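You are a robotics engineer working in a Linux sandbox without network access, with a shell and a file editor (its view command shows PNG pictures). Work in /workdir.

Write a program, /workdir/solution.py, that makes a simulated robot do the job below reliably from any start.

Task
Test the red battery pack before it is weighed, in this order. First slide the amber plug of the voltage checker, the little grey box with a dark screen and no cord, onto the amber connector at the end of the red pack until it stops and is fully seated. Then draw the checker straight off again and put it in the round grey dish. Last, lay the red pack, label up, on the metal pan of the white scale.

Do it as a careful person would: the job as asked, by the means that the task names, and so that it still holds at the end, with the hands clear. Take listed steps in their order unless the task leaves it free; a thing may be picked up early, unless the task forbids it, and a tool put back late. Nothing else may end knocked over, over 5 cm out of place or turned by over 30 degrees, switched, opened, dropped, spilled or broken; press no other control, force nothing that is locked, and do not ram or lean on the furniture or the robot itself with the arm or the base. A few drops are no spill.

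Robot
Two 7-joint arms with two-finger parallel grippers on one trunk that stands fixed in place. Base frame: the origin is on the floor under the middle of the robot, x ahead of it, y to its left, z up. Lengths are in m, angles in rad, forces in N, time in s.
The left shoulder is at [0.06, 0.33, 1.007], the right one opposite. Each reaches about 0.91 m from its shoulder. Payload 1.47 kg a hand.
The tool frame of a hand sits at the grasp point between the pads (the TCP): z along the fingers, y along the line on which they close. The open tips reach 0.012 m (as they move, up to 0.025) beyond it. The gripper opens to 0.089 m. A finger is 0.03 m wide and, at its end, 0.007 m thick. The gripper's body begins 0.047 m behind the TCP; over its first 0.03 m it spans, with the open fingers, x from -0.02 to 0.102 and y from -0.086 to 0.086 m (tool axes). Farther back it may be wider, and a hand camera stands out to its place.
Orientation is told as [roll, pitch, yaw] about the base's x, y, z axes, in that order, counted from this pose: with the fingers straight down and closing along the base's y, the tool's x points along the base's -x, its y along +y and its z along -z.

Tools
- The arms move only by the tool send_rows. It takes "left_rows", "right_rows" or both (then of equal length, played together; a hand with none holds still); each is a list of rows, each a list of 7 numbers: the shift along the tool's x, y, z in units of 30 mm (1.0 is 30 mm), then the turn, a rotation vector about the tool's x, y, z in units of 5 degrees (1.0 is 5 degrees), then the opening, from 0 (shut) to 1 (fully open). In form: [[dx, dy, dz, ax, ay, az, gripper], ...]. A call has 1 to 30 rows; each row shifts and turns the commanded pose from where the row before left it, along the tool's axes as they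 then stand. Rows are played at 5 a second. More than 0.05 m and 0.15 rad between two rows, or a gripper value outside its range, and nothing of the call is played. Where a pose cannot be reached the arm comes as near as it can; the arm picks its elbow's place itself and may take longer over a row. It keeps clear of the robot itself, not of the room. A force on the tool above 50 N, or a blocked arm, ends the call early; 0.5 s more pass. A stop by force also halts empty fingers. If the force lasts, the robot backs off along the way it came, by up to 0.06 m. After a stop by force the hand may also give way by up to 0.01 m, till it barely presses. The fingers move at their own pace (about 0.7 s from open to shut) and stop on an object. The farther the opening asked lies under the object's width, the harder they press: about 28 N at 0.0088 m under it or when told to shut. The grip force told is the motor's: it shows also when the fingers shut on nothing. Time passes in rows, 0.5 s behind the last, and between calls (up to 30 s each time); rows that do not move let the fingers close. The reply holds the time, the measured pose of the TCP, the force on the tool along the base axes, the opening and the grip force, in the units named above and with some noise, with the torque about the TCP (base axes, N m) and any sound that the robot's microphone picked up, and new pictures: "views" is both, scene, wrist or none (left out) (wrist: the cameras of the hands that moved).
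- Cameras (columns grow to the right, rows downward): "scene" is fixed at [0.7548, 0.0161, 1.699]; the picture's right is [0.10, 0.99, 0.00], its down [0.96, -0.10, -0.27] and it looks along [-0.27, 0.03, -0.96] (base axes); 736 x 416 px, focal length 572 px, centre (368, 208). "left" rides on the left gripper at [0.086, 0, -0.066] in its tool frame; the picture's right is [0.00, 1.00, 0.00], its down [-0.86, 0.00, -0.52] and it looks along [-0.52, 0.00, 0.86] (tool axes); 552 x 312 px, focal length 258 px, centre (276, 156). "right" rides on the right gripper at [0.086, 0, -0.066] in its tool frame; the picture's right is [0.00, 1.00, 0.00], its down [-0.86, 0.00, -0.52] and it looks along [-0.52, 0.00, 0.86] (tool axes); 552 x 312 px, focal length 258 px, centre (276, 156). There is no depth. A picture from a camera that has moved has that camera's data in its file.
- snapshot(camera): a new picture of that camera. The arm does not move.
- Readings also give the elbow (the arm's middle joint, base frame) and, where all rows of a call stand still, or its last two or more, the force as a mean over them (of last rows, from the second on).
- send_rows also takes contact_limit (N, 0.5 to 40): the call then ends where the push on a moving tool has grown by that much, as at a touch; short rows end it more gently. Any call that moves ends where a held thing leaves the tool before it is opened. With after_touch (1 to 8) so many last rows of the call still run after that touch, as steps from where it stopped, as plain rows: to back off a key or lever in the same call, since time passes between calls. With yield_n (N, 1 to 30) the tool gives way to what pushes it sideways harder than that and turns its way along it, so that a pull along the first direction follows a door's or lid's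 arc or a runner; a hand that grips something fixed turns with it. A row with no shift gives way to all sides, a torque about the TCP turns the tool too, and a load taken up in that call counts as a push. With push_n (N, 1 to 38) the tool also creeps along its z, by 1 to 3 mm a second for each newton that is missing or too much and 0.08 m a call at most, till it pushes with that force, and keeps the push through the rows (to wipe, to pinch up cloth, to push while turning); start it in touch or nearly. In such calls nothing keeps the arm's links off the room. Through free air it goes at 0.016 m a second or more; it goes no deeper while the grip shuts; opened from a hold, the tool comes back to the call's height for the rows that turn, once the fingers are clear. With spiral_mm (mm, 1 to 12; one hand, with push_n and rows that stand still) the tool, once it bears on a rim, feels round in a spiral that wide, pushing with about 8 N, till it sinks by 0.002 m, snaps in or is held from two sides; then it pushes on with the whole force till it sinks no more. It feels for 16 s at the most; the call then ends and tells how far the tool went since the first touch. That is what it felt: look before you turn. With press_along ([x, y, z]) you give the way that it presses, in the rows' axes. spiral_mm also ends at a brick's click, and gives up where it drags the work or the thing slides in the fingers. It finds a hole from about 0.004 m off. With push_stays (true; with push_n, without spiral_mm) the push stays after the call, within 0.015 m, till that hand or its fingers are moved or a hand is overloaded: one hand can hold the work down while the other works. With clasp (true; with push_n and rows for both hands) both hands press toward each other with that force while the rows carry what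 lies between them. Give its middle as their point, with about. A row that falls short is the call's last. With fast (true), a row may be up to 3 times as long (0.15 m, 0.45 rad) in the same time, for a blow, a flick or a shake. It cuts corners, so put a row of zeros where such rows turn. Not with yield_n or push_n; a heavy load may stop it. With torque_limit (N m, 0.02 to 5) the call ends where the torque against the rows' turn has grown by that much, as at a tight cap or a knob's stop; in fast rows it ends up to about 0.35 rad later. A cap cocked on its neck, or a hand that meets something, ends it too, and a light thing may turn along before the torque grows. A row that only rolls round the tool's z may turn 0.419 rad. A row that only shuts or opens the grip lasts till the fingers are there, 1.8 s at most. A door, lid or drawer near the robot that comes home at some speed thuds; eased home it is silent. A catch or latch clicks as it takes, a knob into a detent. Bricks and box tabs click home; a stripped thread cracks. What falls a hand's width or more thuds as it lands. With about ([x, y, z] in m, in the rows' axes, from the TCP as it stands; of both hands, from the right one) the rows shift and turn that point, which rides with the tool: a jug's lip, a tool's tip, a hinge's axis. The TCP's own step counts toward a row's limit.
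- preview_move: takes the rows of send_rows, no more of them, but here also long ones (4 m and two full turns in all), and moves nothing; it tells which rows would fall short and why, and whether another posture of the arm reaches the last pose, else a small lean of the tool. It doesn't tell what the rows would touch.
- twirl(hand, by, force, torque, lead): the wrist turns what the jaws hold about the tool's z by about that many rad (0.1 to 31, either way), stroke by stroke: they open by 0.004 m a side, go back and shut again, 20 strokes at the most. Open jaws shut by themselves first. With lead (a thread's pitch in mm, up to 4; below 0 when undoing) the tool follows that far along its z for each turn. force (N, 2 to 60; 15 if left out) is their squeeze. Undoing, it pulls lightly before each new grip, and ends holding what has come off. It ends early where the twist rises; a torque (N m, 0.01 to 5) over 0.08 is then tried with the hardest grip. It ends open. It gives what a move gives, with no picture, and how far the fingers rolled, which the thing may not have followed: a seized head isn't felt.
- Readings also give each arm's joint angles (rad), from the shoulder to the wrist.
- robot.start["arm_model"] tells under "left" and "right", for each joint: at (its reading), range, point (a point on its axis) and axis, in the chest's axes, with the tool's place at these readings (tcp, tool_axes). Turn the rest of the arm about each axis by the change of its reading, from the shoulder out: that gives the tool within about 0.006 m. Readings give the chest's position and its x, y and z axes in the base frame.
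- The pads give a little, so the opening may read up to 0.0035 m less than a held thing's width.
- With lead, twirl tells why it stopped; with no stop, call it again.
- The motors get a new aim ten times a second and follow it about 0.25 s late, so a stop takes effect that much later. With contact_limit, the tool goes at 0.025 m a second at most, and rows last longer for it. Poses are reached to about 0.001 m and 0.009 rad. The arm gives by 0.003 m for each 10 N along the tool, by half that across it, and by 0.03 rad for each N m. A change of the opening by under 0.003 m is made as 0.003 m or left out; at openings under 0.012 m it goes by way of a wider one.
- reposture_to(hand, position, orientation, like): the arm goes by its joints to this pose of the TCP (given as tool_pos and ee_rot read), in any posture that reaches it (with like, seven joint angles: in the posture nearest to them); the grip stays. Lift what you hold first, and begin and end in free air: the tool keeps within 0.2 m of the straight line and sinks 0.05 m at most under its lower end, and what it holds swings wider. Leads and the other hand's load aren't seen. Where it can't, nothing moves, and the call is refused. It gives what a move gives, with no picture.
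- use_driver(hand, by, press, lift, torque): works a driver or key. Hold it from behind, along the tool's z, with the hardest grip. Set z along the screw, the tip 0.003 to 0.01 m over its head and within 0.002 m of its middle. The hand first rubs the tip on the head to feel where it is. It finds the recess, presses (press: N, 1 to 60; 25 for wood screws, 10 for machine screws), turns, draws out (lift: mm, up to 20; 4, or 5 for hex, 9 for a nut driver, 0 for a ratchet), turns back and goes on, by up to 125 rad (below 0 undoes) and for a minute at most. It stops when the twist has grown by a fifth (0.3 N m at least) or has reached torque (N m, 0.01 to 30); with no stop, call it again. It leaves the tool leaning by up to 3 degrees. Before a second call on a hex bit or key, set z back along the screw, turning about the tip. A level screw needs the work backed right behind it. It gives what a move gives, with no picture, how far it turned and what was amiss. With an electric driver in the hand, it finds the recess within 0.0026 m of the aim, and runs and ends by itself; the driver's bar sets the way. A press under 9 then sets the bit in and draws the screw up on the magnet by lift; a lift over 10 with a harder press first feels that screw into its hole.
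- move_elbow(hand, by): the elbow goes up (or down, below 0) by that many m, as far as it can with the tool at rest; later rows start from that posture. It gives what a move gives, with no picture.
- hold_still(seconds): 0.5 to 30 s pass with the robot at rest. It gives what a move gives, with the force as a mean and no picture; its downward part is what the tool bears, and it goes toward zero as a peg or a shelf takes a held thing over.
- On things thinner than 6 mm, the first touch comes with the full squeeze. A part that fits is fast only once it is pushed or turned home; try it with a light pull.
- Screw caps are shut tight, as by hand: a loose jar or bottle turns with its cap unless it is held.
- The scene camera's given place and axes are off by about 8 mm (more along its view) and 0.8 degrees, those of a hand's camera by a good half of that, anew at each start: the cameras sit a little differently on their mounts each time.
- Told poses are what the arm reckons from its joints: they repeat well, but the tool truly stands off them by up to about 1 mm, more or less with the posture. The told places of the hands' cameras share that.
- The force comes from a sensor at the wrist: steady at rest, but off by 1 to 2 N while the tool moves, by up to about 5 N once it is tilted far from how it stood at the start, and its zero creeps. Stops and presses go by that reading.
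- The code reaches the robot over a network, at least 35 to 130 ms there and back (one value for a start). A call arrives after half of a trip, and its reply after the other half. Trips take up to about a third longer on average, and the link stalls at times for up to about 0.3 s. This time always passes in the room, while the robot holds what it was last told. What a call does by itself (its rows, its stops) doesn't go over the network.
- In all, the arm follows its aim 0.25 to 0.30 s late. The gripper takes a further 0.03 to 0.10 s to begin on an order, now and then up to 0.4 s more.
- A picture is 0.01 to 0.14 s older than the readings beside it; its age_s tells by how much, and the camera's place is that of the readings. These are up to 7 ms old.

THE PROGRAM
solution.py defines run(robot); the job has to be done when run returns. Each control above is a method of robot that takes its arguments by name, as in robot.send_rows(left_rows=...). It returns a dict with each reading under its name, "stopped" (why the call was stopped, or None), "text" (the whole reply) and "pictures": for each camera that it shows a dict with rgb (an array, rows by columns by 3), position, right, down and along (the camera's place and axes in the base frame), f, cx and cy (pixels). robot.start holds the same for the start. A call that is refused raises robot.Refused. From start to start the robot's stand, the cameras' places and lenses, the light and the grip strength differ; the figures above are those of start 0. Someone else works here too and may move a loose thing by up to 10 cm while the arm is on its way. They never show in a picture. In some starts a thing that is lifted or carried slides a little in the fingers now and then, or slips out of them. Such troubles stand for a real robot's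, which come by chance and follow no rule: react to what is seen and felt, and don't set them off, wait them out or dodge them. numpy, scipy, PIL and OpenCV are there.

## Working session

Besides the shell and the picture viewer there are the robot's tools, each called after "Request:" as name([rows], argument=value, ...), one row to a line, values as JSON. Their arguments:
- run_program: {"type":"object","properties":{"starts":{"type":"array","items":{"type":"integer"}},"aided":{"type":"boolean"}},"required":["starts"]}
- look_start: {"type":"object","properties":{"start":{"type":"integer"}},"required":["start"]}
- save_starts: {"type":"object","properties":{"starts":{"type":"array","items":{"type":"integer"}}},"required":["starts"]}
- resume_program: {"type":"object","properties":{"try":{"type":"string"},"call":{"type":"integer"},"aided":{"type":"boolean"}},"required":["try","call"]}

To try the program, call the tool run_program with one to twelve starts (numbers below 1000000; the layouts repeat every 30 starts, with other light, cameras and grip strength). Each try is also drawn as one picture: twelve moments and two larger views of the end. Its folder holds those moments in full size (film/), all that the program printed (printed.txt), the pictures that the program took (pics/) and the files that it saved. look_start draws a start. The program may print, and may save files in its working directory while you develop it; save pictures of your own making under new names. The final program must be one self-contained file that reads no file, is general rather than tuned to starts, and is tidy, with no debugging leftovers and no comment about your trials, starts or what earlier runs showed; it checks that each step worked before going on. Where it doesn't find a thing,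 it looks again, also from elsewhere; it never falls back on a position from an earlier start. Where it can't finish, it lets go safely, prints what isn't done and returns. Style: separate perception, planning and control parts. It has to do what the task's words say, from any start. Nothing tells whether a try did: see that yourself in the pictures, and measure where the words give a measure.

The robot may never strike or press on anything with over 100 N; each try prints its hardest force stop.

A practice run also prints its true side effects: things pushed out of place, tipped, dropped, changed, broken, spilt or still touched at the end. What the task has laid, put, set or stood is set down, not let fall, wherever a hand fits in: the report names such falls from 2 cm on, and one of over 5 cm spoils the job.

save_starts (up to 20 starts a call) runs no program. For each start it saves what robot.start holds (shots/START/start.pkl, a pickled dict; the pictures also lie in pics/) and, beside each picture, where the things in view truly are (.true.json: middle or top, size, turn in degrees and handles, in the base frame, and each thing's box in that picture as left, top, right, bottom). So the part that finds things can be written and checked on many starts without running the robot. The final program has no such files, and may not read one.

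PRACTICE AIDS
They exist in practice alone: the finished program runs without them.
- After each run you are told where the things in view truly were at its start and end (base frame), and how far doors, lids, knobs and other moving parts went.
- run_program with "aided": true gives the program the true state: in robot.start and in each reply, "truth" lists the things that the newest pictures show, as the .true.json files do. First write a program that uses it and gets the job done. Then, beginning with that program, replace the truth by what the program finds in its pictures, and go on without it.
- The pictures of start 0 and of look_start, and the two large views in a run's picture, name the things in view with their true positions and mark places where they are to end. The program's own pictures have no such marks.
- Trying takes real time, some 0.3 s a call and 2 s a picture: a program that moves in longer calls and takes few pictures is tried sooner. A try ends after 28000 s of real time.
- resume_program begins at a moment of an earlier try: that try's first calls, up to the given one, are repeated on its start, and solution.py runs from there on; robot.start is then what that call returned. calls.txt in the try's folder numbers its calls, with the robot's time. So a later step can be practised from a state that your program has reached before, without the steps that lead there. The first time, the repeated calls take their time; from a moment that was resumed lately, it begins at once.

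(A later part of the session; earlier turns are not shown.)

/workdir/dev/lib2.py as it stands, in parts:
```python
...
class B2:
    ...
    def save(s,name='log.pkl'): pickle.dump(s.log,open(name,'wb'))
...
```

View /workdir/v/s3211.png

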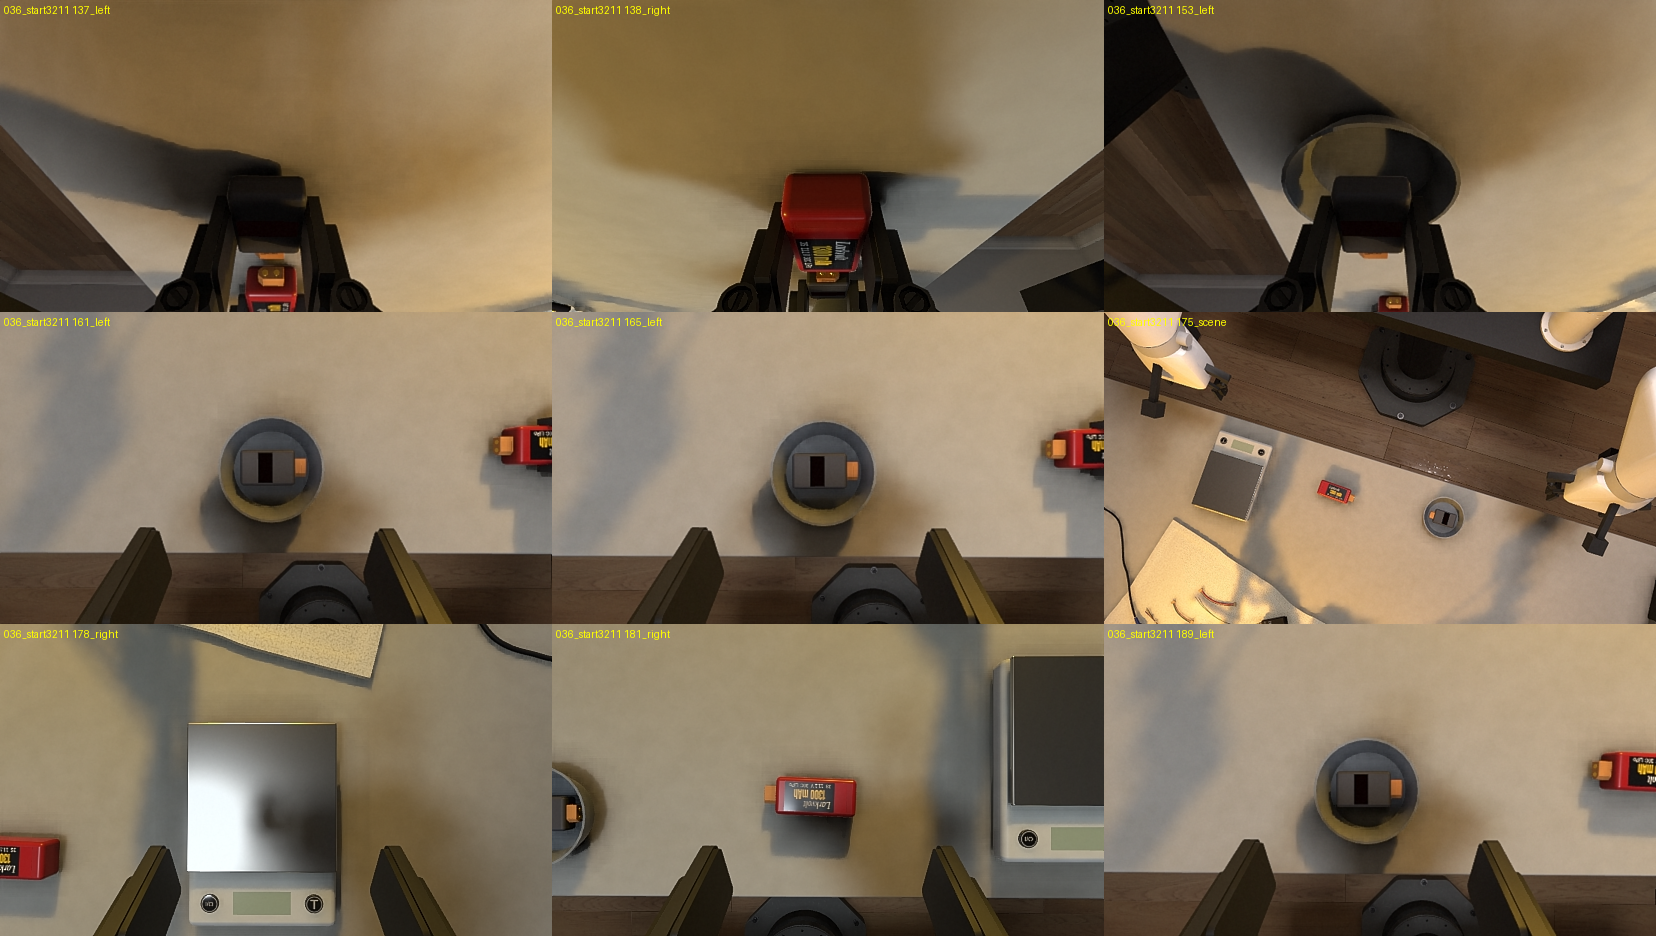

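View /workdir/v/s2666.png

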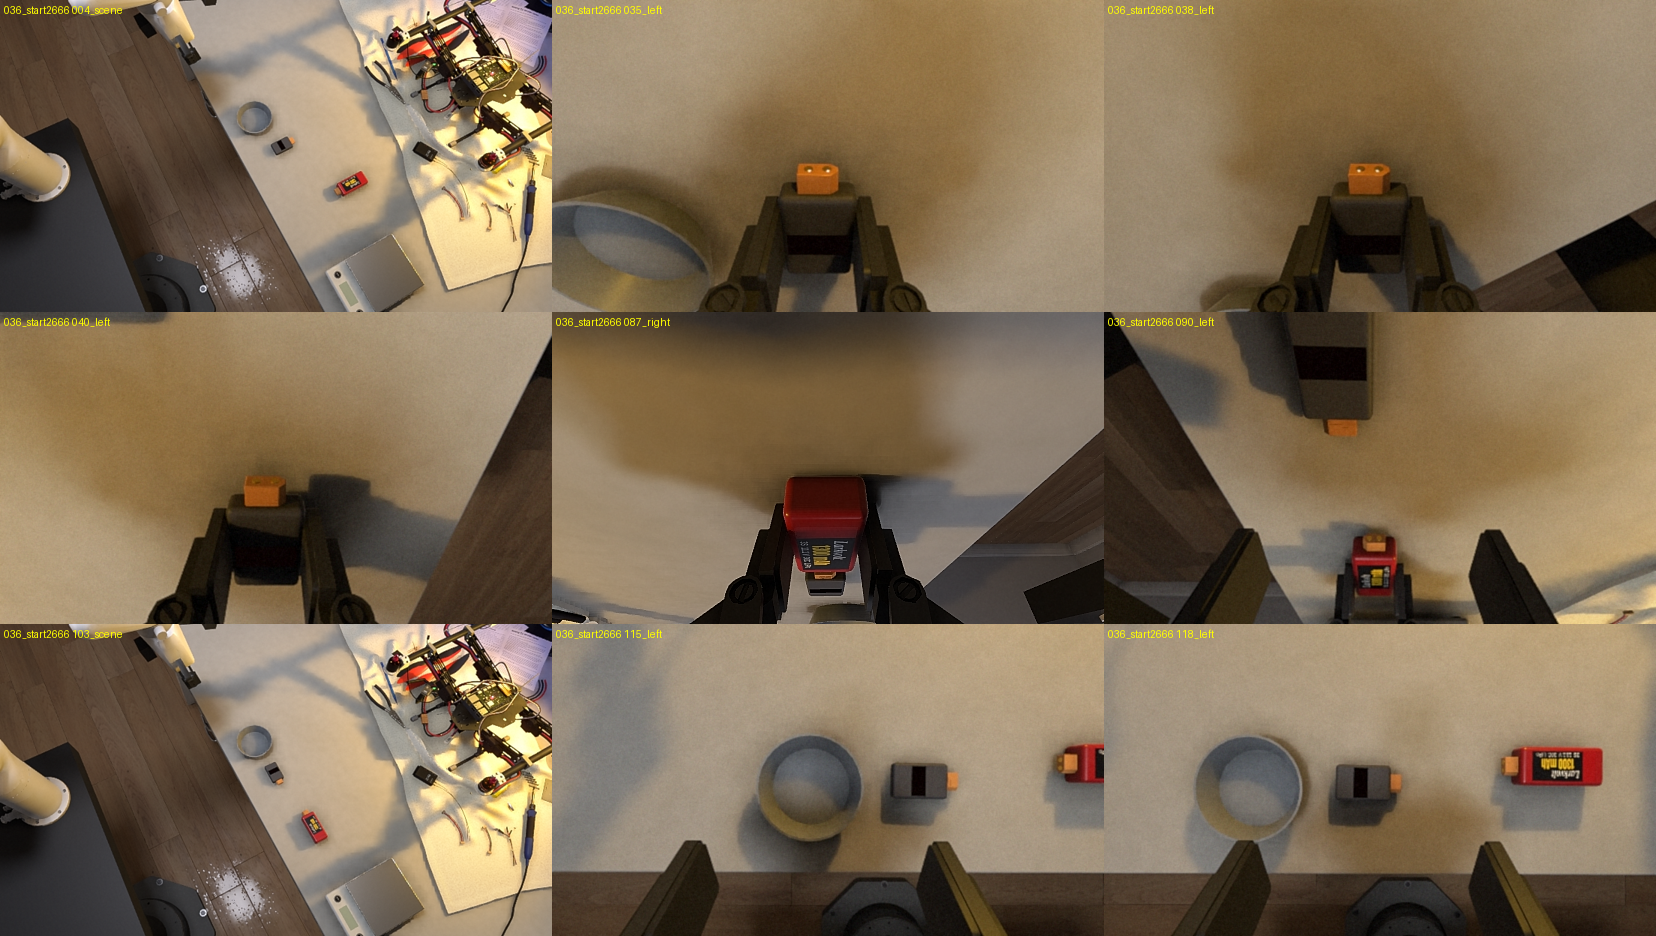

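Request:
run_program(starts=[4002,4113,4224,4335,4446,4557,4668,4779,5002,5113,5224,5335])

```text
start 4002: the program ran to its end; ended at 192 s after 174 calls; force stops 0; side effects: none; picture: runs/037_start4002/film.png
truly, at the start (base frame, m): red battery pack middle [0.711, -0.05, 0.76], turned -90.0 degrees; voltage checker middle [0.621, 0.12, 0.756], turned -90.0 degrees; grey parts dish middle [0.59, 0.22, 0.76], turned -90.0 degrees; scale pan top [0.664, -0.26, 0.78], turned -90.0 degrees; scale power button middle [0.572, -0.215, 0.772], slid to -0.0 (shut 0.0, open 0.002); tare button middle [0.572, -0.305, 0.772], slid to -0.0 (shut 0.0, open 0.002); bench scale middle [0.64, -0.26, 0.761], turned -90.0 degrees; scale pan middle [0.664, -0.26, 0.778], slid to 0.0001 (shut -0.001, open 0.004)
truly, at the end (base frame, m): red battery pack middle [0.664, -0.262, 0.791], turned -180.0 degrees; voltage checker middle [0.59, 0.219, 0.758], turned -180.0 degrees; grey parts dish middle [0.591, 0.22, 0.76], turned -90.0 degrees; scale pan top [0.664, -0.26, 0.78], turned -90.0 degrees; tare button middle [0.572, -0.305, 0.772], slid to -0.0 (shut 0.0, open 0.002); scale power button middle [0.572, -0.215, 0.772], slid to -0.0 (shut 0.0, open 0.002); bench scale middle [0.64, -0.26, 0.761], turned -90.0 degrees; scale pan middle [0.664, -0.26, 0.778], slid to 0.0003 (shut -0.001, open 0.004)
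truly, parts that move: scale power button slides from 0 (shut) to 2 (open) mm: -0 at the start, -0 to -0 on the way, -0 at the end; tare button slides from 0 (shut) to 2 (open) mm: -0 at the start, -0 to -0 on the way, -0 at the end; scale pan slides from -1 (shut) to 4 (open) mm: 0.1 at the start, 0.1 to 0.5 on the way, 0.3 at the end; motor bell turns from 0 (shut) to 360 (open) degrees: 0 at the start, 0 to 0 on the way, 0 at the end; pliers handle turns from 0 (shut) to 35 (open) degrees: -0 at the start, -0 to -0 on the way, -0 at the end
Done: the pack is tested and on the pan, and the checker is in the dish.

start 4113: the program ran to its end; ended at 186 s after 181 calls; force stops 0; side effects: none; picture: runs/037_start4113/film.png
truly, at the start (base frame, m): red battery pack middle [0.711, 0.0, 0.76], turned -90.0 degrees; voltage checker middle [0.621, 0.17, 0.756], turned -90.0 degrees; grey parts dish middle [0.59, 0.27, 0.76], turned -90.0 degrees; scale pan top [0.664, -0.21, 0.78], turned -90.0 degrees; scale power button middle [0.572, -0.165, 0.772], slid to -0.0 (shut 0.0, open 0.002); tare button middle [0.572, -0.255, 0.772], slid to -0.0 (shut 0.0, open 0.002); bench scale middle [0.64, -0.21, 0.761], turned -90.0 degrees; scale pan middle [0.664, -0.21, 0.778], slid to 0.0001 (shut -0.001, open 0.004)
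truly, at the end (base frame, m): red battery pack middle [0.663, -0.212, 0.791], turned -180.0 degrees; voltage checker middle [0.591, 0.269, 0.758], turned -180.0 degrees; grey parts dish middle [0.591, 0.269, 0.76], turned -90.0 degrees; scale pan top [0.664, -0.21, 0.78], turned -90.0 degrees; tare button middle [0.572, -0.255, 0.772], slid to -0.0 (shut 0.0, open 0.002); scale power button middle [0.572, -0.165, 0.772], slid to -0.0 (shut 0.0, open 0.002); bench scale middle [0.64, -0.21, 0.761], turned -90.0 degrees; scale pan middle [0.664, -0.21, 0.778], slid to 0.0003 (shut -0.001, open 0.004)
truly, parts that move: scale power button slides from 0 (shut) to 2 (open) mm: -0 at the start, -0 to -0 on the way, -0 at the end; tare button slides from 0 (shut) to 2 (open) mm: -0 at the start, -0 to -0 on the way, -0 at the end; scale pan slides from -1 (shut) to 4 (open) mm: 0.1 at the start, 0.1 to 0.4 on the way, 0.3 at the end; motor bell turns from 0 (shut) to 360 (open) degrees: 0 at the start, 0 to 0 on the way, 0 at the end; motor bell turns from 0 (shut) to 360 (open) degrees: 0 at the start, 0 to 0 on the way, 0 at the end; motor bell turns from 0 (shut) to 360 (open) degrees: 0 at the start, 0 to 0 on the way, 0 at the end; pliers handle turns from 0 (shut) to 35 (open) degrees: -0 at the start, -0 to -0 on the way, -0 at the end
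Done: the pack is tested and on the pan, and the checker is in the dish.

start 4224: the program ran to its end; ended at 190 s after 179 calls; force stops 0; side effects: none; picture: runs/037_start4224/film.png
truly, at the start (base frame, m): red battery pack middle [0.711, -0.05, 0.76], turned -90.0 degrees; voltage checker middle [0.621, 0.12, 0.756], turned -90.0 degrees; grey parts dish middle [0.59, 0.22, 0.76], turned -90.0 degrees; scale pan top [0.664, -0.26, 0.78], turned -90.0 degrees; scale power button middle [0.572, -0.215, 0.772], slid to -0.0 (shut 0.0, open 0.002); tare button middle [0.572, -0.305, 0.772], slid to -0.0 (shut 0.0, open 0.002); bench scale middle [0.64, -0.26, 0.761], turned -90.0 degrees; scale pan middle [0.664, -0.26, 0.778], slid to 0.0001 (shut -0.001, open 0.004)
truly, at the end (base frame, m): red battery pack middle [0.663, -0.261, 0.791], turned 180.0 degrees; voltage checker middle [0.591, 0.219, 0.758], turned 180.0 degrees; grey parts dish middle [0.59, 0.22, 0.76], turned -90.0 degrees; scale pan top [0.664, -0.26, 0.78], turned -90.0 degrees; tare button middle [0.572, -0.305, 0.772], slid to -0.0 (shut 0.0, open 0.002); scale power button middle [0.572, -0.215, 0.772], slid to -0.0 (shut 0.0, open 0.002); bench scale middle [0.64, -0.26, 0.761], turned -90.0 degrees; scale pan middle [0.664, -0.26, 0.778], slid to 0.0003 (shut -0.001, open 0.004)
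truly, parts that move: scale power button slides from 0 (shut) to 2 (open) mm: -0 at the start, -0 to -0 on the way, -0 at the end; tare button slides from 0 (shut) to 2 (open) mm: -0 at the start, -0 to -0 on the way, -0 at the end; scale pan slides from -1 (shut) to 4 (open) mm: 0.1 at the start, 0.1 to 0.4 on the way, 0.3 at the end; motor bell turns from 0 (shut) to 360 (open) degrees: 0 at the start, 0 to 0 on the way, 0 at the end; motor bell turns from 0 (shut) to 360 (open) degrees: 0 at the start, 0 to 0 on the way, 0 at the end; motor bell turns from 0 (shut) to 360 (open) degrees: 0 at the start, 0 to 0 on the way, 0 at the end; pliers handle turns from 0 (shut) to 35 (open) degrees: -0 at the start, -0 to -0 on the way, -0 at the end
Done: the pack is tested and on the pan, and the checker is in the dish.

start 4335: the program ran to its end; ended at 183 s after 175 calls; force stops 0; side effects: none; picture: runs/037_start4335/film.png
truly, at the start (base frame, m): red battery pack middle [0.711, -0.1, 0.76], turned -90.0 degrees; voltage checker middle [0.621, 0.07, 0.756], turned -90.0 degrees; grey parts dish middle [0.59, 0.17, 0.76], turned -90.0 degrees; scale pan top [0.664, -0.31, 0.78], turned -90.0 degrees; scale power button middle [0.572, -0.265, 0.772], slid to -0.0 (shut 0.0, open 0.002); tare button middle [0.572, -0.355, 0.772], slid to -0.0 (shut 0.0, open 0.002); scale pan middle [0.664, -0.31, 0.778], slid to 0.0001 (shut -0.001, open 0.004); bench scale middle [0.64, -0.31, 0.761], turned -90.0 degrees; five-wire signal lead middle [0.907, -0.256, 0.757], turned -90.0 degrees
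truly, at the end (base frame, m): red battery pack middle [0.665, -0.311, 0.791], turned 180.0 degrees; voltage checker middle [0.591, 0.167, 0.758], turned 180.0 degrees; grey parts dish middle [0.59, 0.17, 0.76], turned -90.0 degrees; scale pan top [0.664, -0.31, 0.78], turned -90.0 degrees; tare button middle [0.572, -0.355, 0.772], slid to -0.0 (shut 0.0, open 0.002); scale power button middle [0.572, -0.265, 0.772], slid to -0.0 (shut 0.0, open 0.002); bench scale middle [0.64, -0.31, 0.761], turned -90.0 degrees; scale pan middle [0.664, -0.31, 0.778], slid to 0.0003 (shut -0.001, open 0.004); roll stick middle [0.645, 0.702, 0.816], turned to -0.0 degrees (shut -25.0, open 25.0)
truly, parts that move: scale power button slides from 0 (shut) to 2 (open) mm: -0 at the start, -0 to -0 on the way, -0 at the end; tare button slides from 0 (shut) to 2 (open) mm: -0 at the start, -0 to -0 on the way, -0 at the end; scale pan slides from -1 (shut) to 4 (open) mm: 0.1 at the start, 0.1 to 0.4 on the way, 0.3 at the end; roll stick turns from -25 (shut) to 25 (open) degrees: -0 at the start, -0 to -0 on the way, -0 at the end; motor bell turns from 0 (shut) to 360 (open) degrees: 0 at the start, 0 to 0 on the way, 0 at the end; pliers handle turns from 0 (shut) to 35 (open) degrees: -0 at the start, -0 to -0 on the way, -0 at the end
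Done: the pack is tested and on the pan, and the checker is in the dish.

start 4446: the program ran to its end; ended at 191 s after 190 calls; force stops 0; side effects: none; picture: runs/037_start4446/film.png
truly, at the start (base frame, m): red battery pack middle [0.711, 0.0, 0.76], turned -90.0 degrees; voltage checker middle [0.621, 0.17, 0.756], turned -90.0 degrees; grey parts dish middle [0.59, 0.27, 0.76], turned -90.0 degrees; scale pan top [0.664, -0.21, 0.78], turned -90.0 degrees; scale power button middle [0.572, -0.165, 0.772], slid to -0.0 (shut 0.0, open 0.002); tare button middle [0.572, -0.255, 0.772], slid to -0.0 (shut 0.0, open 0.002); bench scale middle [0.64, -0.21, 0.761], turned -90.0 degrees; scale pan middle [0.664, -0.21, 0.778], slid to 0.0001 (shut -0.001, open 0.004)
truly, at the end (base frame, m): red battery pack middle [0.665, -0.209, 0.791], turned 179.0 degrees; voltage checker middle [0.649, 0.301, 0.758], turned 179.0 degrees; grey parts dish middle [0.649, 0.301, 0.76], turned -90.0 degrees; scale pan top [0.664, -0.21, 0.78], turned -90.0 degrees; tare button middle [0.572, -0.255, 0.772], slid to -0.0 (shut 0.0, open 0.002); scale power button middle [0.572, -0.165, 0.772], slid to -0.0 (shut 0.0, open 0.002); bench scale middle [0.64, -0.21, 0.761], turned -90.0 degrees; scale pan middle [0.664, -0.21, 0.778], slid to 0.0003 (shut -0.001, open 0.004)
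truly, parts that move: scale power button slides from 0 (shut) to 2 (open) mm: -0 at the start, -0 to -0 on the way, -0 at the end; tare button slides from 0 (shut) to 2 (open) mm: -0 at the start, -0 to -0 on the way, -0 at the end; scale pan slides from -1 (shut) to 4 (open) mm: 0.1 at the start, 0.1 to 0.5 on the way, 0.3 at the end; motor bell turns from 0 (shut) to 360 (open) degrees: 0 at the start, 0 to 0 on the way, 0 at the end; motor bell turns from 0 (shut) to 360 (open) degrees: 0 at the start, 0 to 0 on the way, 0 at the end; motor bell turns from 0 (shut) to 360 (open) degrees: 0 at the start, 0 to 0 on the way, 0 at the end; pliers handle turns from 0 (shut) to 35 (open) degrees: -0 at the start, -0 to -0 on the way, -0 at the end
Done: the pack is tested and on the pan, and the checker is in the dish.

start 4557: the program ran to its end; ended at 184 s after 179 calls; force stops 0; side effects: none; picture: runs/037_start4557/film.png
truly, at the start (base frame, m): red battery pack middle [0.711, -0.05, 0.76], turned -90.0 degrees; voltage checker middle [0.621, 0.12, 0.756], turned -90.0 degrees; grey parts dish middle [0.59, 0.22, 0.76], turned -90.0 degrees; scale pan top [0.664, -0.26, 0.78], turned -90.0 degrees; scale power button middle [0.572, -0.215, 0.772], slid to -0.0 (shut 0.0, open 0.002); tare button middle [0.572, -0.305, 0.772], slid to -0.0 (shut 0.0, open 0.002); bench scale middle [0.64, -0.26, 0.761], turned -90.0 degrees; scale pan middle [0.664, -0.26, 0.778], slid to 0.0001 (shut -0.001, open 0.004)
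truly, at the end (base frame, m): red battery pack middle [0.666, -0.261, 0.791], turned -180.0 degrees; voltage checker middle [0.591, 0.218, 0.758], turned 179.0 degrees; grey parts dish middle [0.591, 0.22, 0.76], turned -90.0 degrees; scale pan top [0.664, -0.26, 0.78], turned -90.0 degrees; tare button middle [0.572, -0.305, 0.772], slid to -0.0 (shut 0.0, open 0.002); scale power button middle [0.572, -0.215, 0.772], slid to -0.0 (shut 0.0, open 0.002); bench scale middle [0.64, -0.26, 0.761], turned -90.0 degrees; scale pan middle [0.664, -0.26, 0.778], slid to 0.0003 (shut -0.001, open 0.004)
truly, parts that move: scale power button slides from 0 (shut) to 2 (open) mm: -0 at the start, -0 to -0 on the way, -0 at the end; tare button slides from 0 (shut) to 2 (open) mm: -0 at the start, -0 to -0 on the way, -0 at the end; scale pan slides from -1 (shut) to 4 (open) mm: 0.1 at the start, 0.1 to 0.4 on the way, 0.3 at the end; motor bell turns from 0 (shut) to 360 (open) degrees: 0 at the start, 0 to 0 on the way, 0 at the end; motor bell turns from 0 (shut) to 360 (open) degrees: 0 at the start, 0 to 0 on the way, 0 at the end; motor bell turns from 0 (shut) to 360 (open) degrees: 0 at the start, 0 to 0 on the way, 0 at the end; pliers handle turns from 0 (shut) to 35 (open) degrees: -0 at the start, -0 to -0 on the way, -0 at the end
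Done: the pack is tested and on the pan, and the checker is in the dish.

start 4668: the program ran to its end; ended at 200 s after 198 calls; force stops 0; side effects: none; picture: runs/037_start4668/film.png
truly, at the start (base frame, m): red battery pack middle [0.711, -0.05, 0.76], turned -90.0 degrees; voltage checker middle [0.621, 0.12, 0.756], turned -90.0 degrees; grey parts dish middle [0.59, 0.22, 0.76], turned -90.0 degrees; scale pan top [0.664, -0.26, 0.78], turned -90.0 degrees; scale power button middle [0.572, -0.215, 0.772], slid to -0.0 (shut 0.0, open 0.002); tare button middle [0.572, -0.305, 0.772], slid to -0.0 (shut 0.0, open 0.002); bench scale middle [0.64, -0.26, 0.761], turned -90.0 degrees; scale pan middle [0.664, -0.26, 0.778], slid to 0.0001 (shut -0.001, open 0.004)
truly, at the end (base frame, m): red battery pack middle [0.664, -0.26, 0.791], turned -180.0 degrees; voltage checker middle [0.59, 0.219, 0.758], turned -180.0 degrees; grey parts dish middle [0.59, 0.22, 0.76], turned -90.0 degrees; scale pan top [0.664, -0.26, 0.78], turned -90.0 degrees; tare button middle [0.572, -0.305, 0.772], slid to -0.0 (shut 0.0, open 0.002); scale power button middle [0.572, -0.215, 0.772], slid to -0.0 (shut 0.0, open 0.002); bench scale middle [0.64, -0.26, 0.761], turned -90.0 degrees; scale pan middle [0.664, -0.26, 0.778], slid to 0.0003 (shut -0.001, open 0.004)
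truly, parts that move: scale power button slides from 0 (shut) to 2 (open) mm: -0 at the start, -0 to -0 on the way, -0 at the end; tare button slides from 0 (shut) to 2 (open) mm: -0 at the start, -0 to -0 on the way, -0 at the end; scale pan slides from -1 (shut) to 4 (open) mm: 0.1 at the start, 0.1 to 0.4 on the way, 0.3 at the end; pliers handle turns from 0 (shut) to 35 (open) degrees: -0 at the start, -0 to -0 on the way, -0 at the end
Done: the pack is tested and on the pan, and the checker is in the dish.

start 4779: the program ran to its end; ended at 239 s after 210 calls; force stops 0; side effects: none; picture: runs/037_start4779/film.png
truly, at the start (base frame, m): red battery pack middle [0.711, -0.1, 0.76], turned -90.0 degrees; voltage checker middle [0.621, 0.07, 0.756], turned -90.0 degrees; grey parts dish middle [0.59, 0.17, 0.76], turned -90.0 degrees; scale pan top [0.664, -0.31, 0.78], turned -90.0 degrees; scale power button middle [0.572, -0.265, 0.772], slid to -0.0 (shut 0.0, open 0.002); tare button middle [0.572, -0.355, 0.772], slid to -0.0 (shut 0.0, open 0.002); bench scale middle [0.64, -0.31, 0.761], turned -90.0 degrees; scale pan middle [0.664, -0.31, 0.778], slid to 0.0001 (shut -0.001, open 0.004)
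truly, at the end (base frame, m): red battery pack middle [0.665, -0.311, 0.791], turned -180.0 degrees; voltage checker middle [0.59, 0.168, 0.758], turned 180.0 degrees; grey parts dish middle [0.59, 0.17, 0.76], turned -90.0 degrees; scale pan top [0.664, -0.31, 0.78], turned -90.0 degrees; tare button middle [0.572, -0.355, 0.772], slid to -0.0 (shut 0.0, open 0.002); scale power button middle [0.572, -0.265, 0.772], slid to -0.0 (shut 0.0, open 0.002); bench scale middle [0.64, -0.31, 0.761], turned -90.0 degrees; scale pan middle [0.664, -0.31, 0.778], slid to 0.0003 (shut -0.001, open 0.004)
truly, parts that move: scale power button slides from 0 (shut) to 2 (open) mm: -0 at the start, -0 to -0 on the way, -0 at the end; tare button slides from 0 (shut) to 2 (open) mm: -0 at the start, -0 to -0 on the way, -0 at the end; scale pan slides from -1 (shut) to 4 (open) mm: 0.1 at the start, 0.1 to 0.5 on the way, 0.3 at the end; pliers handle turns from 0 (shut) to 35 (open) degrees: -0 at the start, -0 to -0 on the way, -0 at the end
Setback: the red pack slipped out of the fingers
Done: the pack is tested and on the pan, and the checker is in the dish.

start 5002: the program ran to its end; ended at 180 s after 178 calls; force stops 0; side effects: none; picture: runs/037_start5002/film.png
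truly, at the start (base frame, m): red battery pack middle [0.711, -0.05, 0.76], turned -90.0 degrees; voltage checker middle [0.621, 0.12, 0.756], turned -90.0 degrees; grey parts dish middle [0.59, 0.22, 0.76], turned -90.0 degrees; scale pan top [0.664, -0.26, 0.78], turned -90.0 degrees; scale power button middle [0.572, -0.215, 0.772], slid to -0.0 (shut 0.0, open 0.002); tare button middle [0.572, -0.305, 0.772], slid to -0.0 (shut 0.0, open 0.002); bench scale middle [0.64, -0.26, 0.761], turned -90.0 degrees; scale pan middle [0.664, -0.26, 0.778], slid to 0.0001 (shut -0.001, open 0.004)
truly, at the end (base frame, m): red battery pack middle [0.665, -0.261, 0.791], turned -180.0 degrees; voltage checker middle [0.59, 0.22, 0.758], turned -179.0 degrees; grey parts dish middle [0.591, 0.22, 0.76], turned -90.0 degrees; scale pan top [0.664, -0.26, 0.78], turned -90.0 degrees; tare button middle [0.572, -0.305, 0.772], slid to -0.0 (shut 0.0, open 0.002); scale power button middle [0.572, -0.215, 0.772], slid to -0.0 (shut 0.0, open 0.002); bench scale middle [0.64, -0.26, 0.761], turned -90.0 degrees; scale pan middle [0.664, -0.26, 0.778], slid to 0.0003 (shut -0.001, open 0.004)
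truly, parts that move: scale power button slides from 0 (shut) to 2 (open) mm: -0 at the start, -0 to -0 on the way, -0 at the end; tare button slides from 0 (shut) to 2 (open) mm: -0 at the start, -0 to -0 on the way, -0 at the end; scale pan slides from -1 (shut) to 4 (open) mm: 0.1 at the start, 0.1 to 0.4 on the way, 0.3 at the end; pliers handle turns from 0 (shut) to 35 (open) degrees: -0 at the start, -0 to -0 on the way, -0 at the end
Done: the pack is tested and on the pan, and the checker is in the dish.

start 5113: the program ran to its end; ended at 276 s after 239 calls; force stops 0; side effects: none; picture: runs/037_start5113/film.png
truly, at the start (base frame, m): red battery pack middle [0.711, -0.1, 0.76], turned -90.0 degrees; voltage checker middle [0.621, 0.07, 0.756], turned -90.0 degrees; grey parts dish middle [0.59, 0.17, 0.76], turned -90.0 degrees; scale pan top [0.664, -0.31, 0.78], turned -90.0 degrees; scale power button middle [0.572, -0.265, 0.772], slid to -0.0 (shut 0.0, open 0.002); tare button middle [0.572, -0.355, 0.772], slid to -0.0 (shut 0.0, open 0.002); bench scale middle [0.64, -0.31, 0.761], turned -90.0 degrees; scale pan middle [0.664, -0.31, 0.778], slid to 0.0001 (shut -0.001, open 0.004)
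truly, at the end (base frame, m): red battery pack middle [0.665, -0.313, 0.791], turned -179.0 degrees; voltage checker middle [0.591, 0.169, 0.758], turned -180.0 degrees; grey parts dish middle [0.591, 0.17, 0.76], turned -90.0 degrees; scale pan top [0.664, -0.31, 0.78], turned -90.0 degrees; tare button middle [0.572, -0.355, 0.772], slid to -0.0 (shut 0.0, open 0.002); scale power button middle [0.572, -0.265, 0.772], slid to -0.0 (shut 0.0, open 0.002); bench scale middle [0.64, -0.31, 0.761], turned -90.0 degrees; scale pan middle [0.664, -0.31, 0.778], slid to 0.0003 (shut -0.001, open 0.004); roll stick middle [0.645, 0.702, 0.816], turned to -0.0 degrees (shut -25.0, open 25.0)
truly, parts that move: scale power button slides from 0 (shut) to 2 (open) mm: -0 at the start, -0 to -0 on the way, -0 at the end; tare button slides from 0 (shut) to 2 (open) mm: -0 at the start, -0 to -0 on the way, -0 at the end; scale pan slides from -1 (shut) to 4 (open) mm: 0.1 at the start, 0.1 to 0.3 on the way, 0.3 at the end; roll stick turns from -25 (shut) to 25 (open) degrees: -0 at the start, -0 to -0 on the way, -0 at the end; motor bell turns from 0 (shut) to 360 (open) degrees: 0 at the start, 0 to 0 on the way, 0 at the end; pliers handle turns from 0 (shut) to 35 (open) degrees: -0 at the start, -0 to -0 on the way, -0 at the end
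Setback: the red pack has slid too far in the fingers
Setback: the red pack does not lie where it was put
Done: the pack is tested and on the pan, and the checker is in the dish.

start 5224: the program ran to its end; ended at 176 s after 172 calls; force stops 0; side effects: none; picture: runs/037_start5224/film.png
truly, at the start (base frame, m): red battery pack middle [0.711, -0.1, 0.76], turned -90.0 degrees; voltage checker middle [0.621, 0.07, 0.756], turned -90.0 degrees; grey parts dish middle [0.59, 0.17, 0.76], turned -90.0 degrees; scale pan top [0.664, -0.31, 0.78], turned -90.0 degrees; scale power button middle [0.572, -0.265, 0.772], slid to -0.0 (shut 0.0, open 0.002); tare button middle [0.572, -0.355, 0.772], slid to -0.0 (shut 0.0, open 0.002); bench scale middle [0.64, -0.31, 0.761], turned -90.0 degrees; scale pan middle [0.664, -0.31, 0.778], slid to 0.0001 (shut -0.001, open 0.004)
truly, at the end (base frame, m): red battery pack middle [0.665, -0.312, 0.791], turned 180.0 degrees; voltage checker middle [0.591, 0.168, 0.758], turned 180.0 degrees; grey parts dish middle [0.59, 0.17, 0.76], turned -90.0 degrees; scale pan top [0.664, -0.31, 0.78], turned -90.0 degrees; tare button middle [0.572, -0.355, 0.772], slid to -0.0 (shut 0.0, open 0.002); scale power button middle [0.572, -0.265, 0.772], slid to -0.0 (shut 0.0, open 0.002); bench scale middle [0.64, -0.31, 0.761], turned -90.0 degrees; scale pan middle [0.664, -0.31, 0.778], slid to 0.0003 (shut -0.001, open 0.004)
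truly, parts that move: scale power button slides from 0 (shut) to 2 (open) mm: -0 at the start, -0 to -0 on the way, -0 at the end; tare button slides from 0 (shut) to 2 (open) mm: -0 at the start, -0 to -0 on the way, -0 at the end; scale pan slides from -1 (shut) to 4 (open) mm: 0.1 at the start, 0.1 to 0.4 on the way, 0.3 at the end; motor bell turns from 0 (shut) to 360 (open) degrees: 0 at the start, 0 to 0 on the way, 0 at the end; motor bell turns from 0 (shut) to 360 (open) degrees: 0 at the start, 0 to 0 on the way, 0 at the end; motor bell turns from 0 (shut) to 360 (open) degrees: 0 at the start, 0 to 0 on the way, 0 at the end; pliers handle turns from 0 (shut) to 35 (open) degrees: -0 at the start, -0 to -0 on the way, -0 at the end
Done: the pack is tested and on the pan, and the checker is in the dish.

start 5335: the program ran to its end; ended at 191 s after 176 calls; force stops 0; side effects: none; picture: runs/037_start5335/film.png
truly, at the start (base frame, m): red battery pack middle [0.711, -0.05, 0.76], turned -90.0 degrees; voltage checker middle [0.621, 0.12, 0.756], turned -90.0 degrees; grey parts dish middle [0.59, 0.22, 0.76], turned -90.0 degrees; scale pan top [0.664, -0.26, 0.78], turned -90.0 degrees; scale power button middle [0.572, -0.215, 0.772], slid to -0.0 (shut 0.0, open 0.002); tare button middle [0.572, -0.305, 0.772], slid to -0.0 (shut 0.0, open 0.002); bench scale middle [0.64, -0.26, 0.761], turned -90.0 degrees; scale pan middle [0.664, -0.26, 0.778], slid to 0.0001 (shut -0.001, open 0.004)
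truly, at the end (base frame, m): red battery pack middle [0.665, -0.262, 0.791], turned -180.0 degrees; voltage checker middle [0.591, 0.219, 0.758], turned -180.0 degrees; grey parts dish middle [0.591, 0.22, 0.76], turned -90.0 degrees; scale pan top [0.664, -0.26, 0.78], turned -90.0 degrees; tare button middle [0.572, -0.305, 0.772], slid to -0.0 (shut 0.0, open 0.002); scale power button middle [0.572, -0.215, 0.772], slid to -0.0 (shut 0.0, open 0.002); bench scale middle [0.64, -0.26, 0.761], turned -90.0 degrees; scale pan middle [0.664, -0.26, 0.778], slid to 0.0003 (shut -0.001, open 0.004)
truly, parts that move: scale power button slides from 0 (shut) to 2 (open) mm: -0 at the start, -0 to -0 on the way, -0 at the end; tare button slides from 0 (shut) to 2 (open) mm: -0 at the start, -0 to -0 on the way, -0 at the end; scale pan slides from -1 (shut) to 4 (open) mm: 0.1 at the start, 0.1 to 0.4 on the way, 0.3 at the end; motor bell turns from 0 (shut) to 360 (open) degrees: 0 at the start, 0 to 0 on the way, 0 at the end; motor bell turns from 0 (shut) to 360 (open) degrees: 0 at the start, 0 to 0 on the way, 0 at the end; motor bell turns from 0 (shut) to 360 (open) degrees: 0 at the start, 0 to 0 on the way, 0 at the end; pliers handle turns from 0 (shut) to 35 (open) degrees: -0 at the start, -0 to -0 on the way, -0 at the end
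Done: the pack is tested and on the pan, and the checker is in the dish.
```

```bash
cd /workdir && python dev/verify.py 'runs/037_*' && for s in 4446 4779 5113; do echo $s; ls runs/037_start$s/pics | grep png | sed 's/.png//' | tr '\n' ' '; echo; done
```

```text
4446
000_left 000_right 000_scene 004_scene 008_right 011_right 016_left 019_left 024_left 029_left 031_left 035_left 037_left 041_left 043_left 046_left 059_right 064_right 066_right 069_right 072_right 075_right 077_right 080_right 087_right 092_right 094_right 097_left 101_left 104_left 107_left 109_left 112_left 130_left 147_left 148_right 152_left 154_left 156_left 159_left 162_left 164_left 166_left 168_left 169_left 171_left 173_left 176_left 177_left 185_left 188_left 192_right 194_right 197_right 199_right 201_right 203_right 204_right 212_right 215_right 217_scene 
4779
000_left 000_right 000_scene 004_scene 008_right 011_right 016_left 020_left 025_left 030_left 032_left 035_left 038_left 049_right 053_right 058_right 060_right 063_right 066_right 068_right 070_right 078_right 083_right 085_right 088_left 093_left 095_left 098_left 101_left 103_left 122_left 138_left 139_right 142_left 144_left 147_left 149_left 151_left 153_left 154_left 156_left 158_left 159_left 168_left 171_left 181_scene 184_right 187_right 192_left 195_left 200_right 204_right 206_right 209_right 212_right 214_right 216_right 218_right 220_right 222_right 224_right 226_right 227_right 235_right 238_right 241_scene 
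5113
000_left 000_right 000_scene 004_scene 008_right 011_right 016_left 020_left 025_left 030_left 032_left 035_left 038_left 049_right 054_right 056_right 059_right 063_right 065_right 067_right 070_right 073_right 083_scene 087_right 090_right 095_left 098_left 104_right 111_scene 114_right 118_right 122_left 126_left 132_right 136_right 138_right 142_right 144_right 146_right 153_right 157_right 160_right 162_left 167_left 169_left 172_left 174_left 176_left 193_left 211_left 212_right 215_left 217_left 219_left 221_left 224_left 226_left 227_left 235_left 238_left 243_right 245_right 247_right 249_right 251_right 253_right 255_right 257_right 258_right 266_right 269_right 271_scene 
```

View /workdir/v/seated.png

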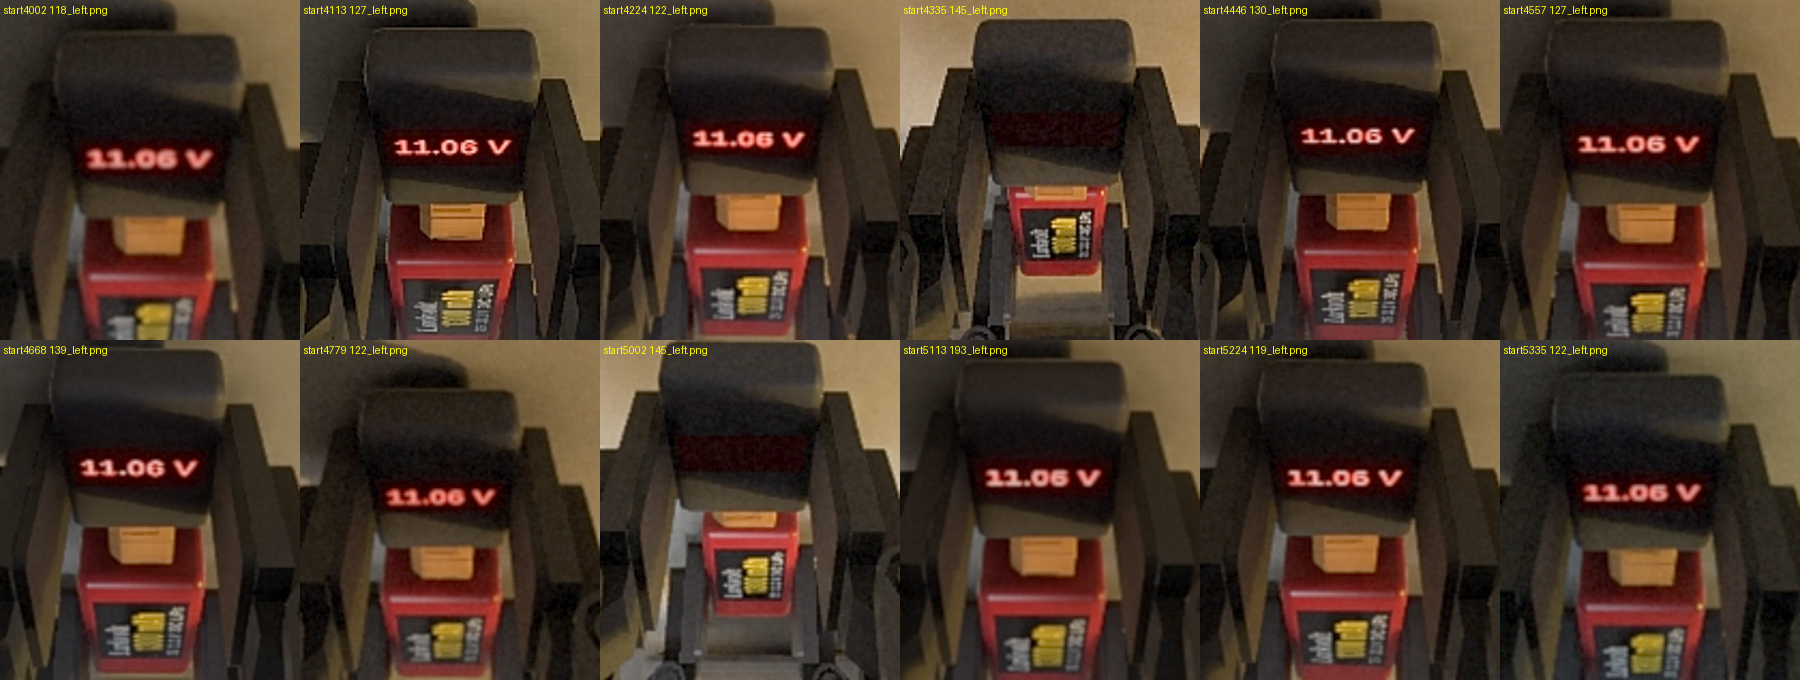

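View /workdir/v/ends.png

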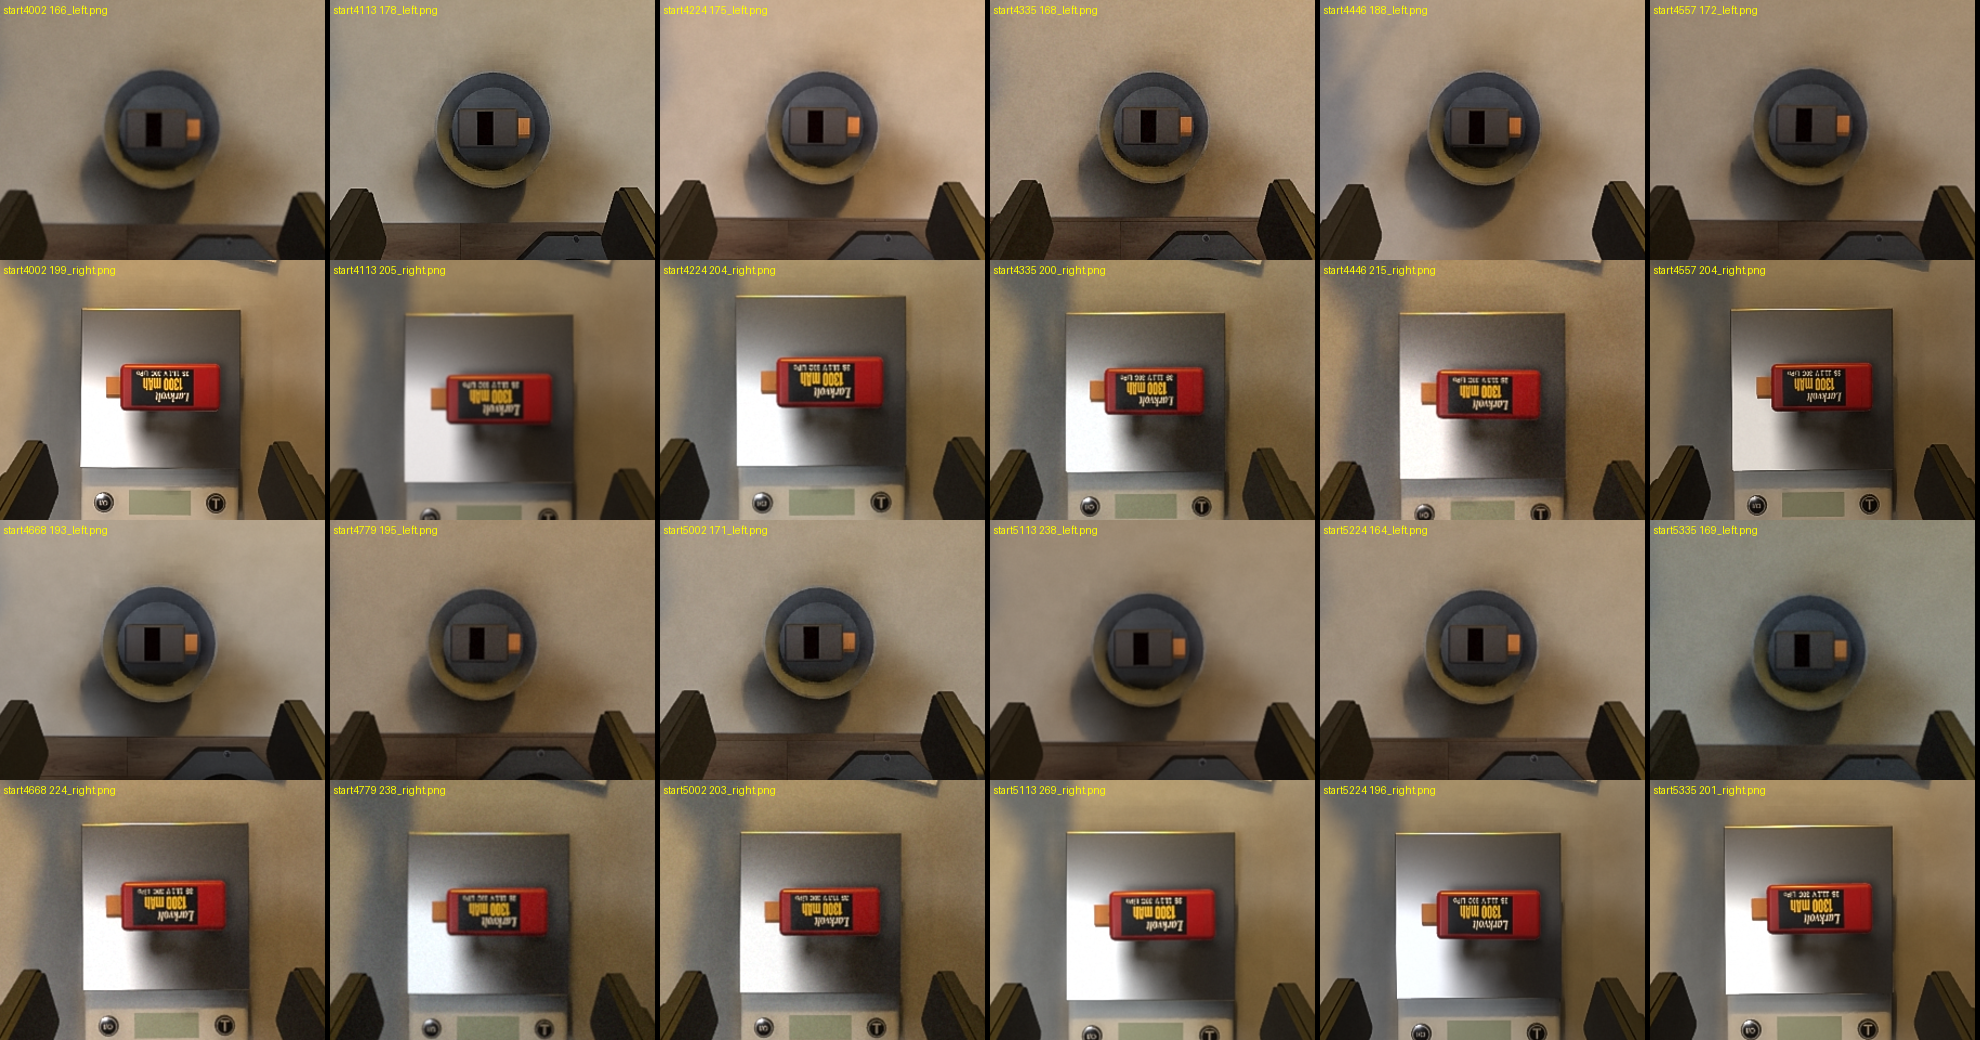

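View /workdir/runs/037_start4446/film.png

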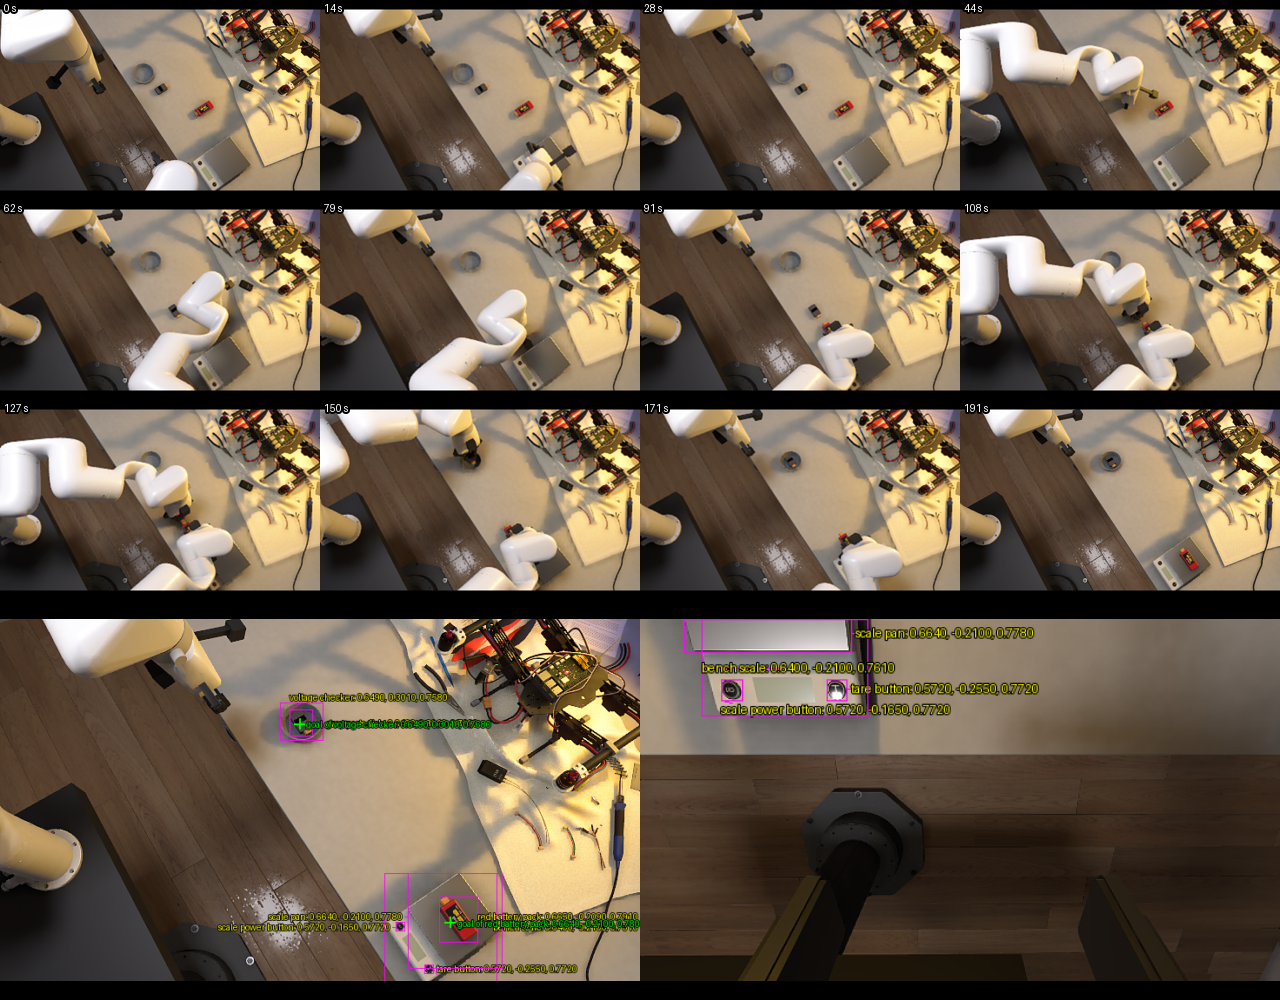

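```bash
cd /workdir && python - <<'E'
import glob,os
from PIL import Image,ImageDraw
def sheet(items,out):
    S=Image.new('RGB',(3*552,((len(items)+2)//3)*312))
    for i,(run,n) in enumerate(items):
        im=Image.open(f'runs/{run}/pics/{n}.png').convert('RGB').resize((552,312))
        ImageDraw.Draw(im).text((4,4),run+' '+n,fill='yellow')
        S.paste(im,((i%3)*552,(i//3)*312))
    S.save(out)
it=[]
for s in (4335,5002):
    r=f'037_start{s}'
    ns=[os.path.basename(f)[:-4] for f in sorted(glob.glob(f'runs/{r}/pics/*_left.png'))]
    k=[i for i,n in enumerate(ns) if 112<=int(n[:3])<=132][0]
    it+=[(r,n) for n in ns[k-1:k+2]]
sheet(it,'v/chk1.png')
sheet([('037_start4446',n) for n in '016_left 019_left 024_left 029_left 031_left 035_left 037_left 041_left 043_left'.split()],'v/chk2.png')
sheet([('037_start4779',n) for n in '139_right 171_left 181_scene'.split()]+[('037_start5113',n) for n in '065_right 070_right 073_right 083_scene 104_right 111_scene'.split()],'v/chk3.png')
E
```

```text
(no output)
```

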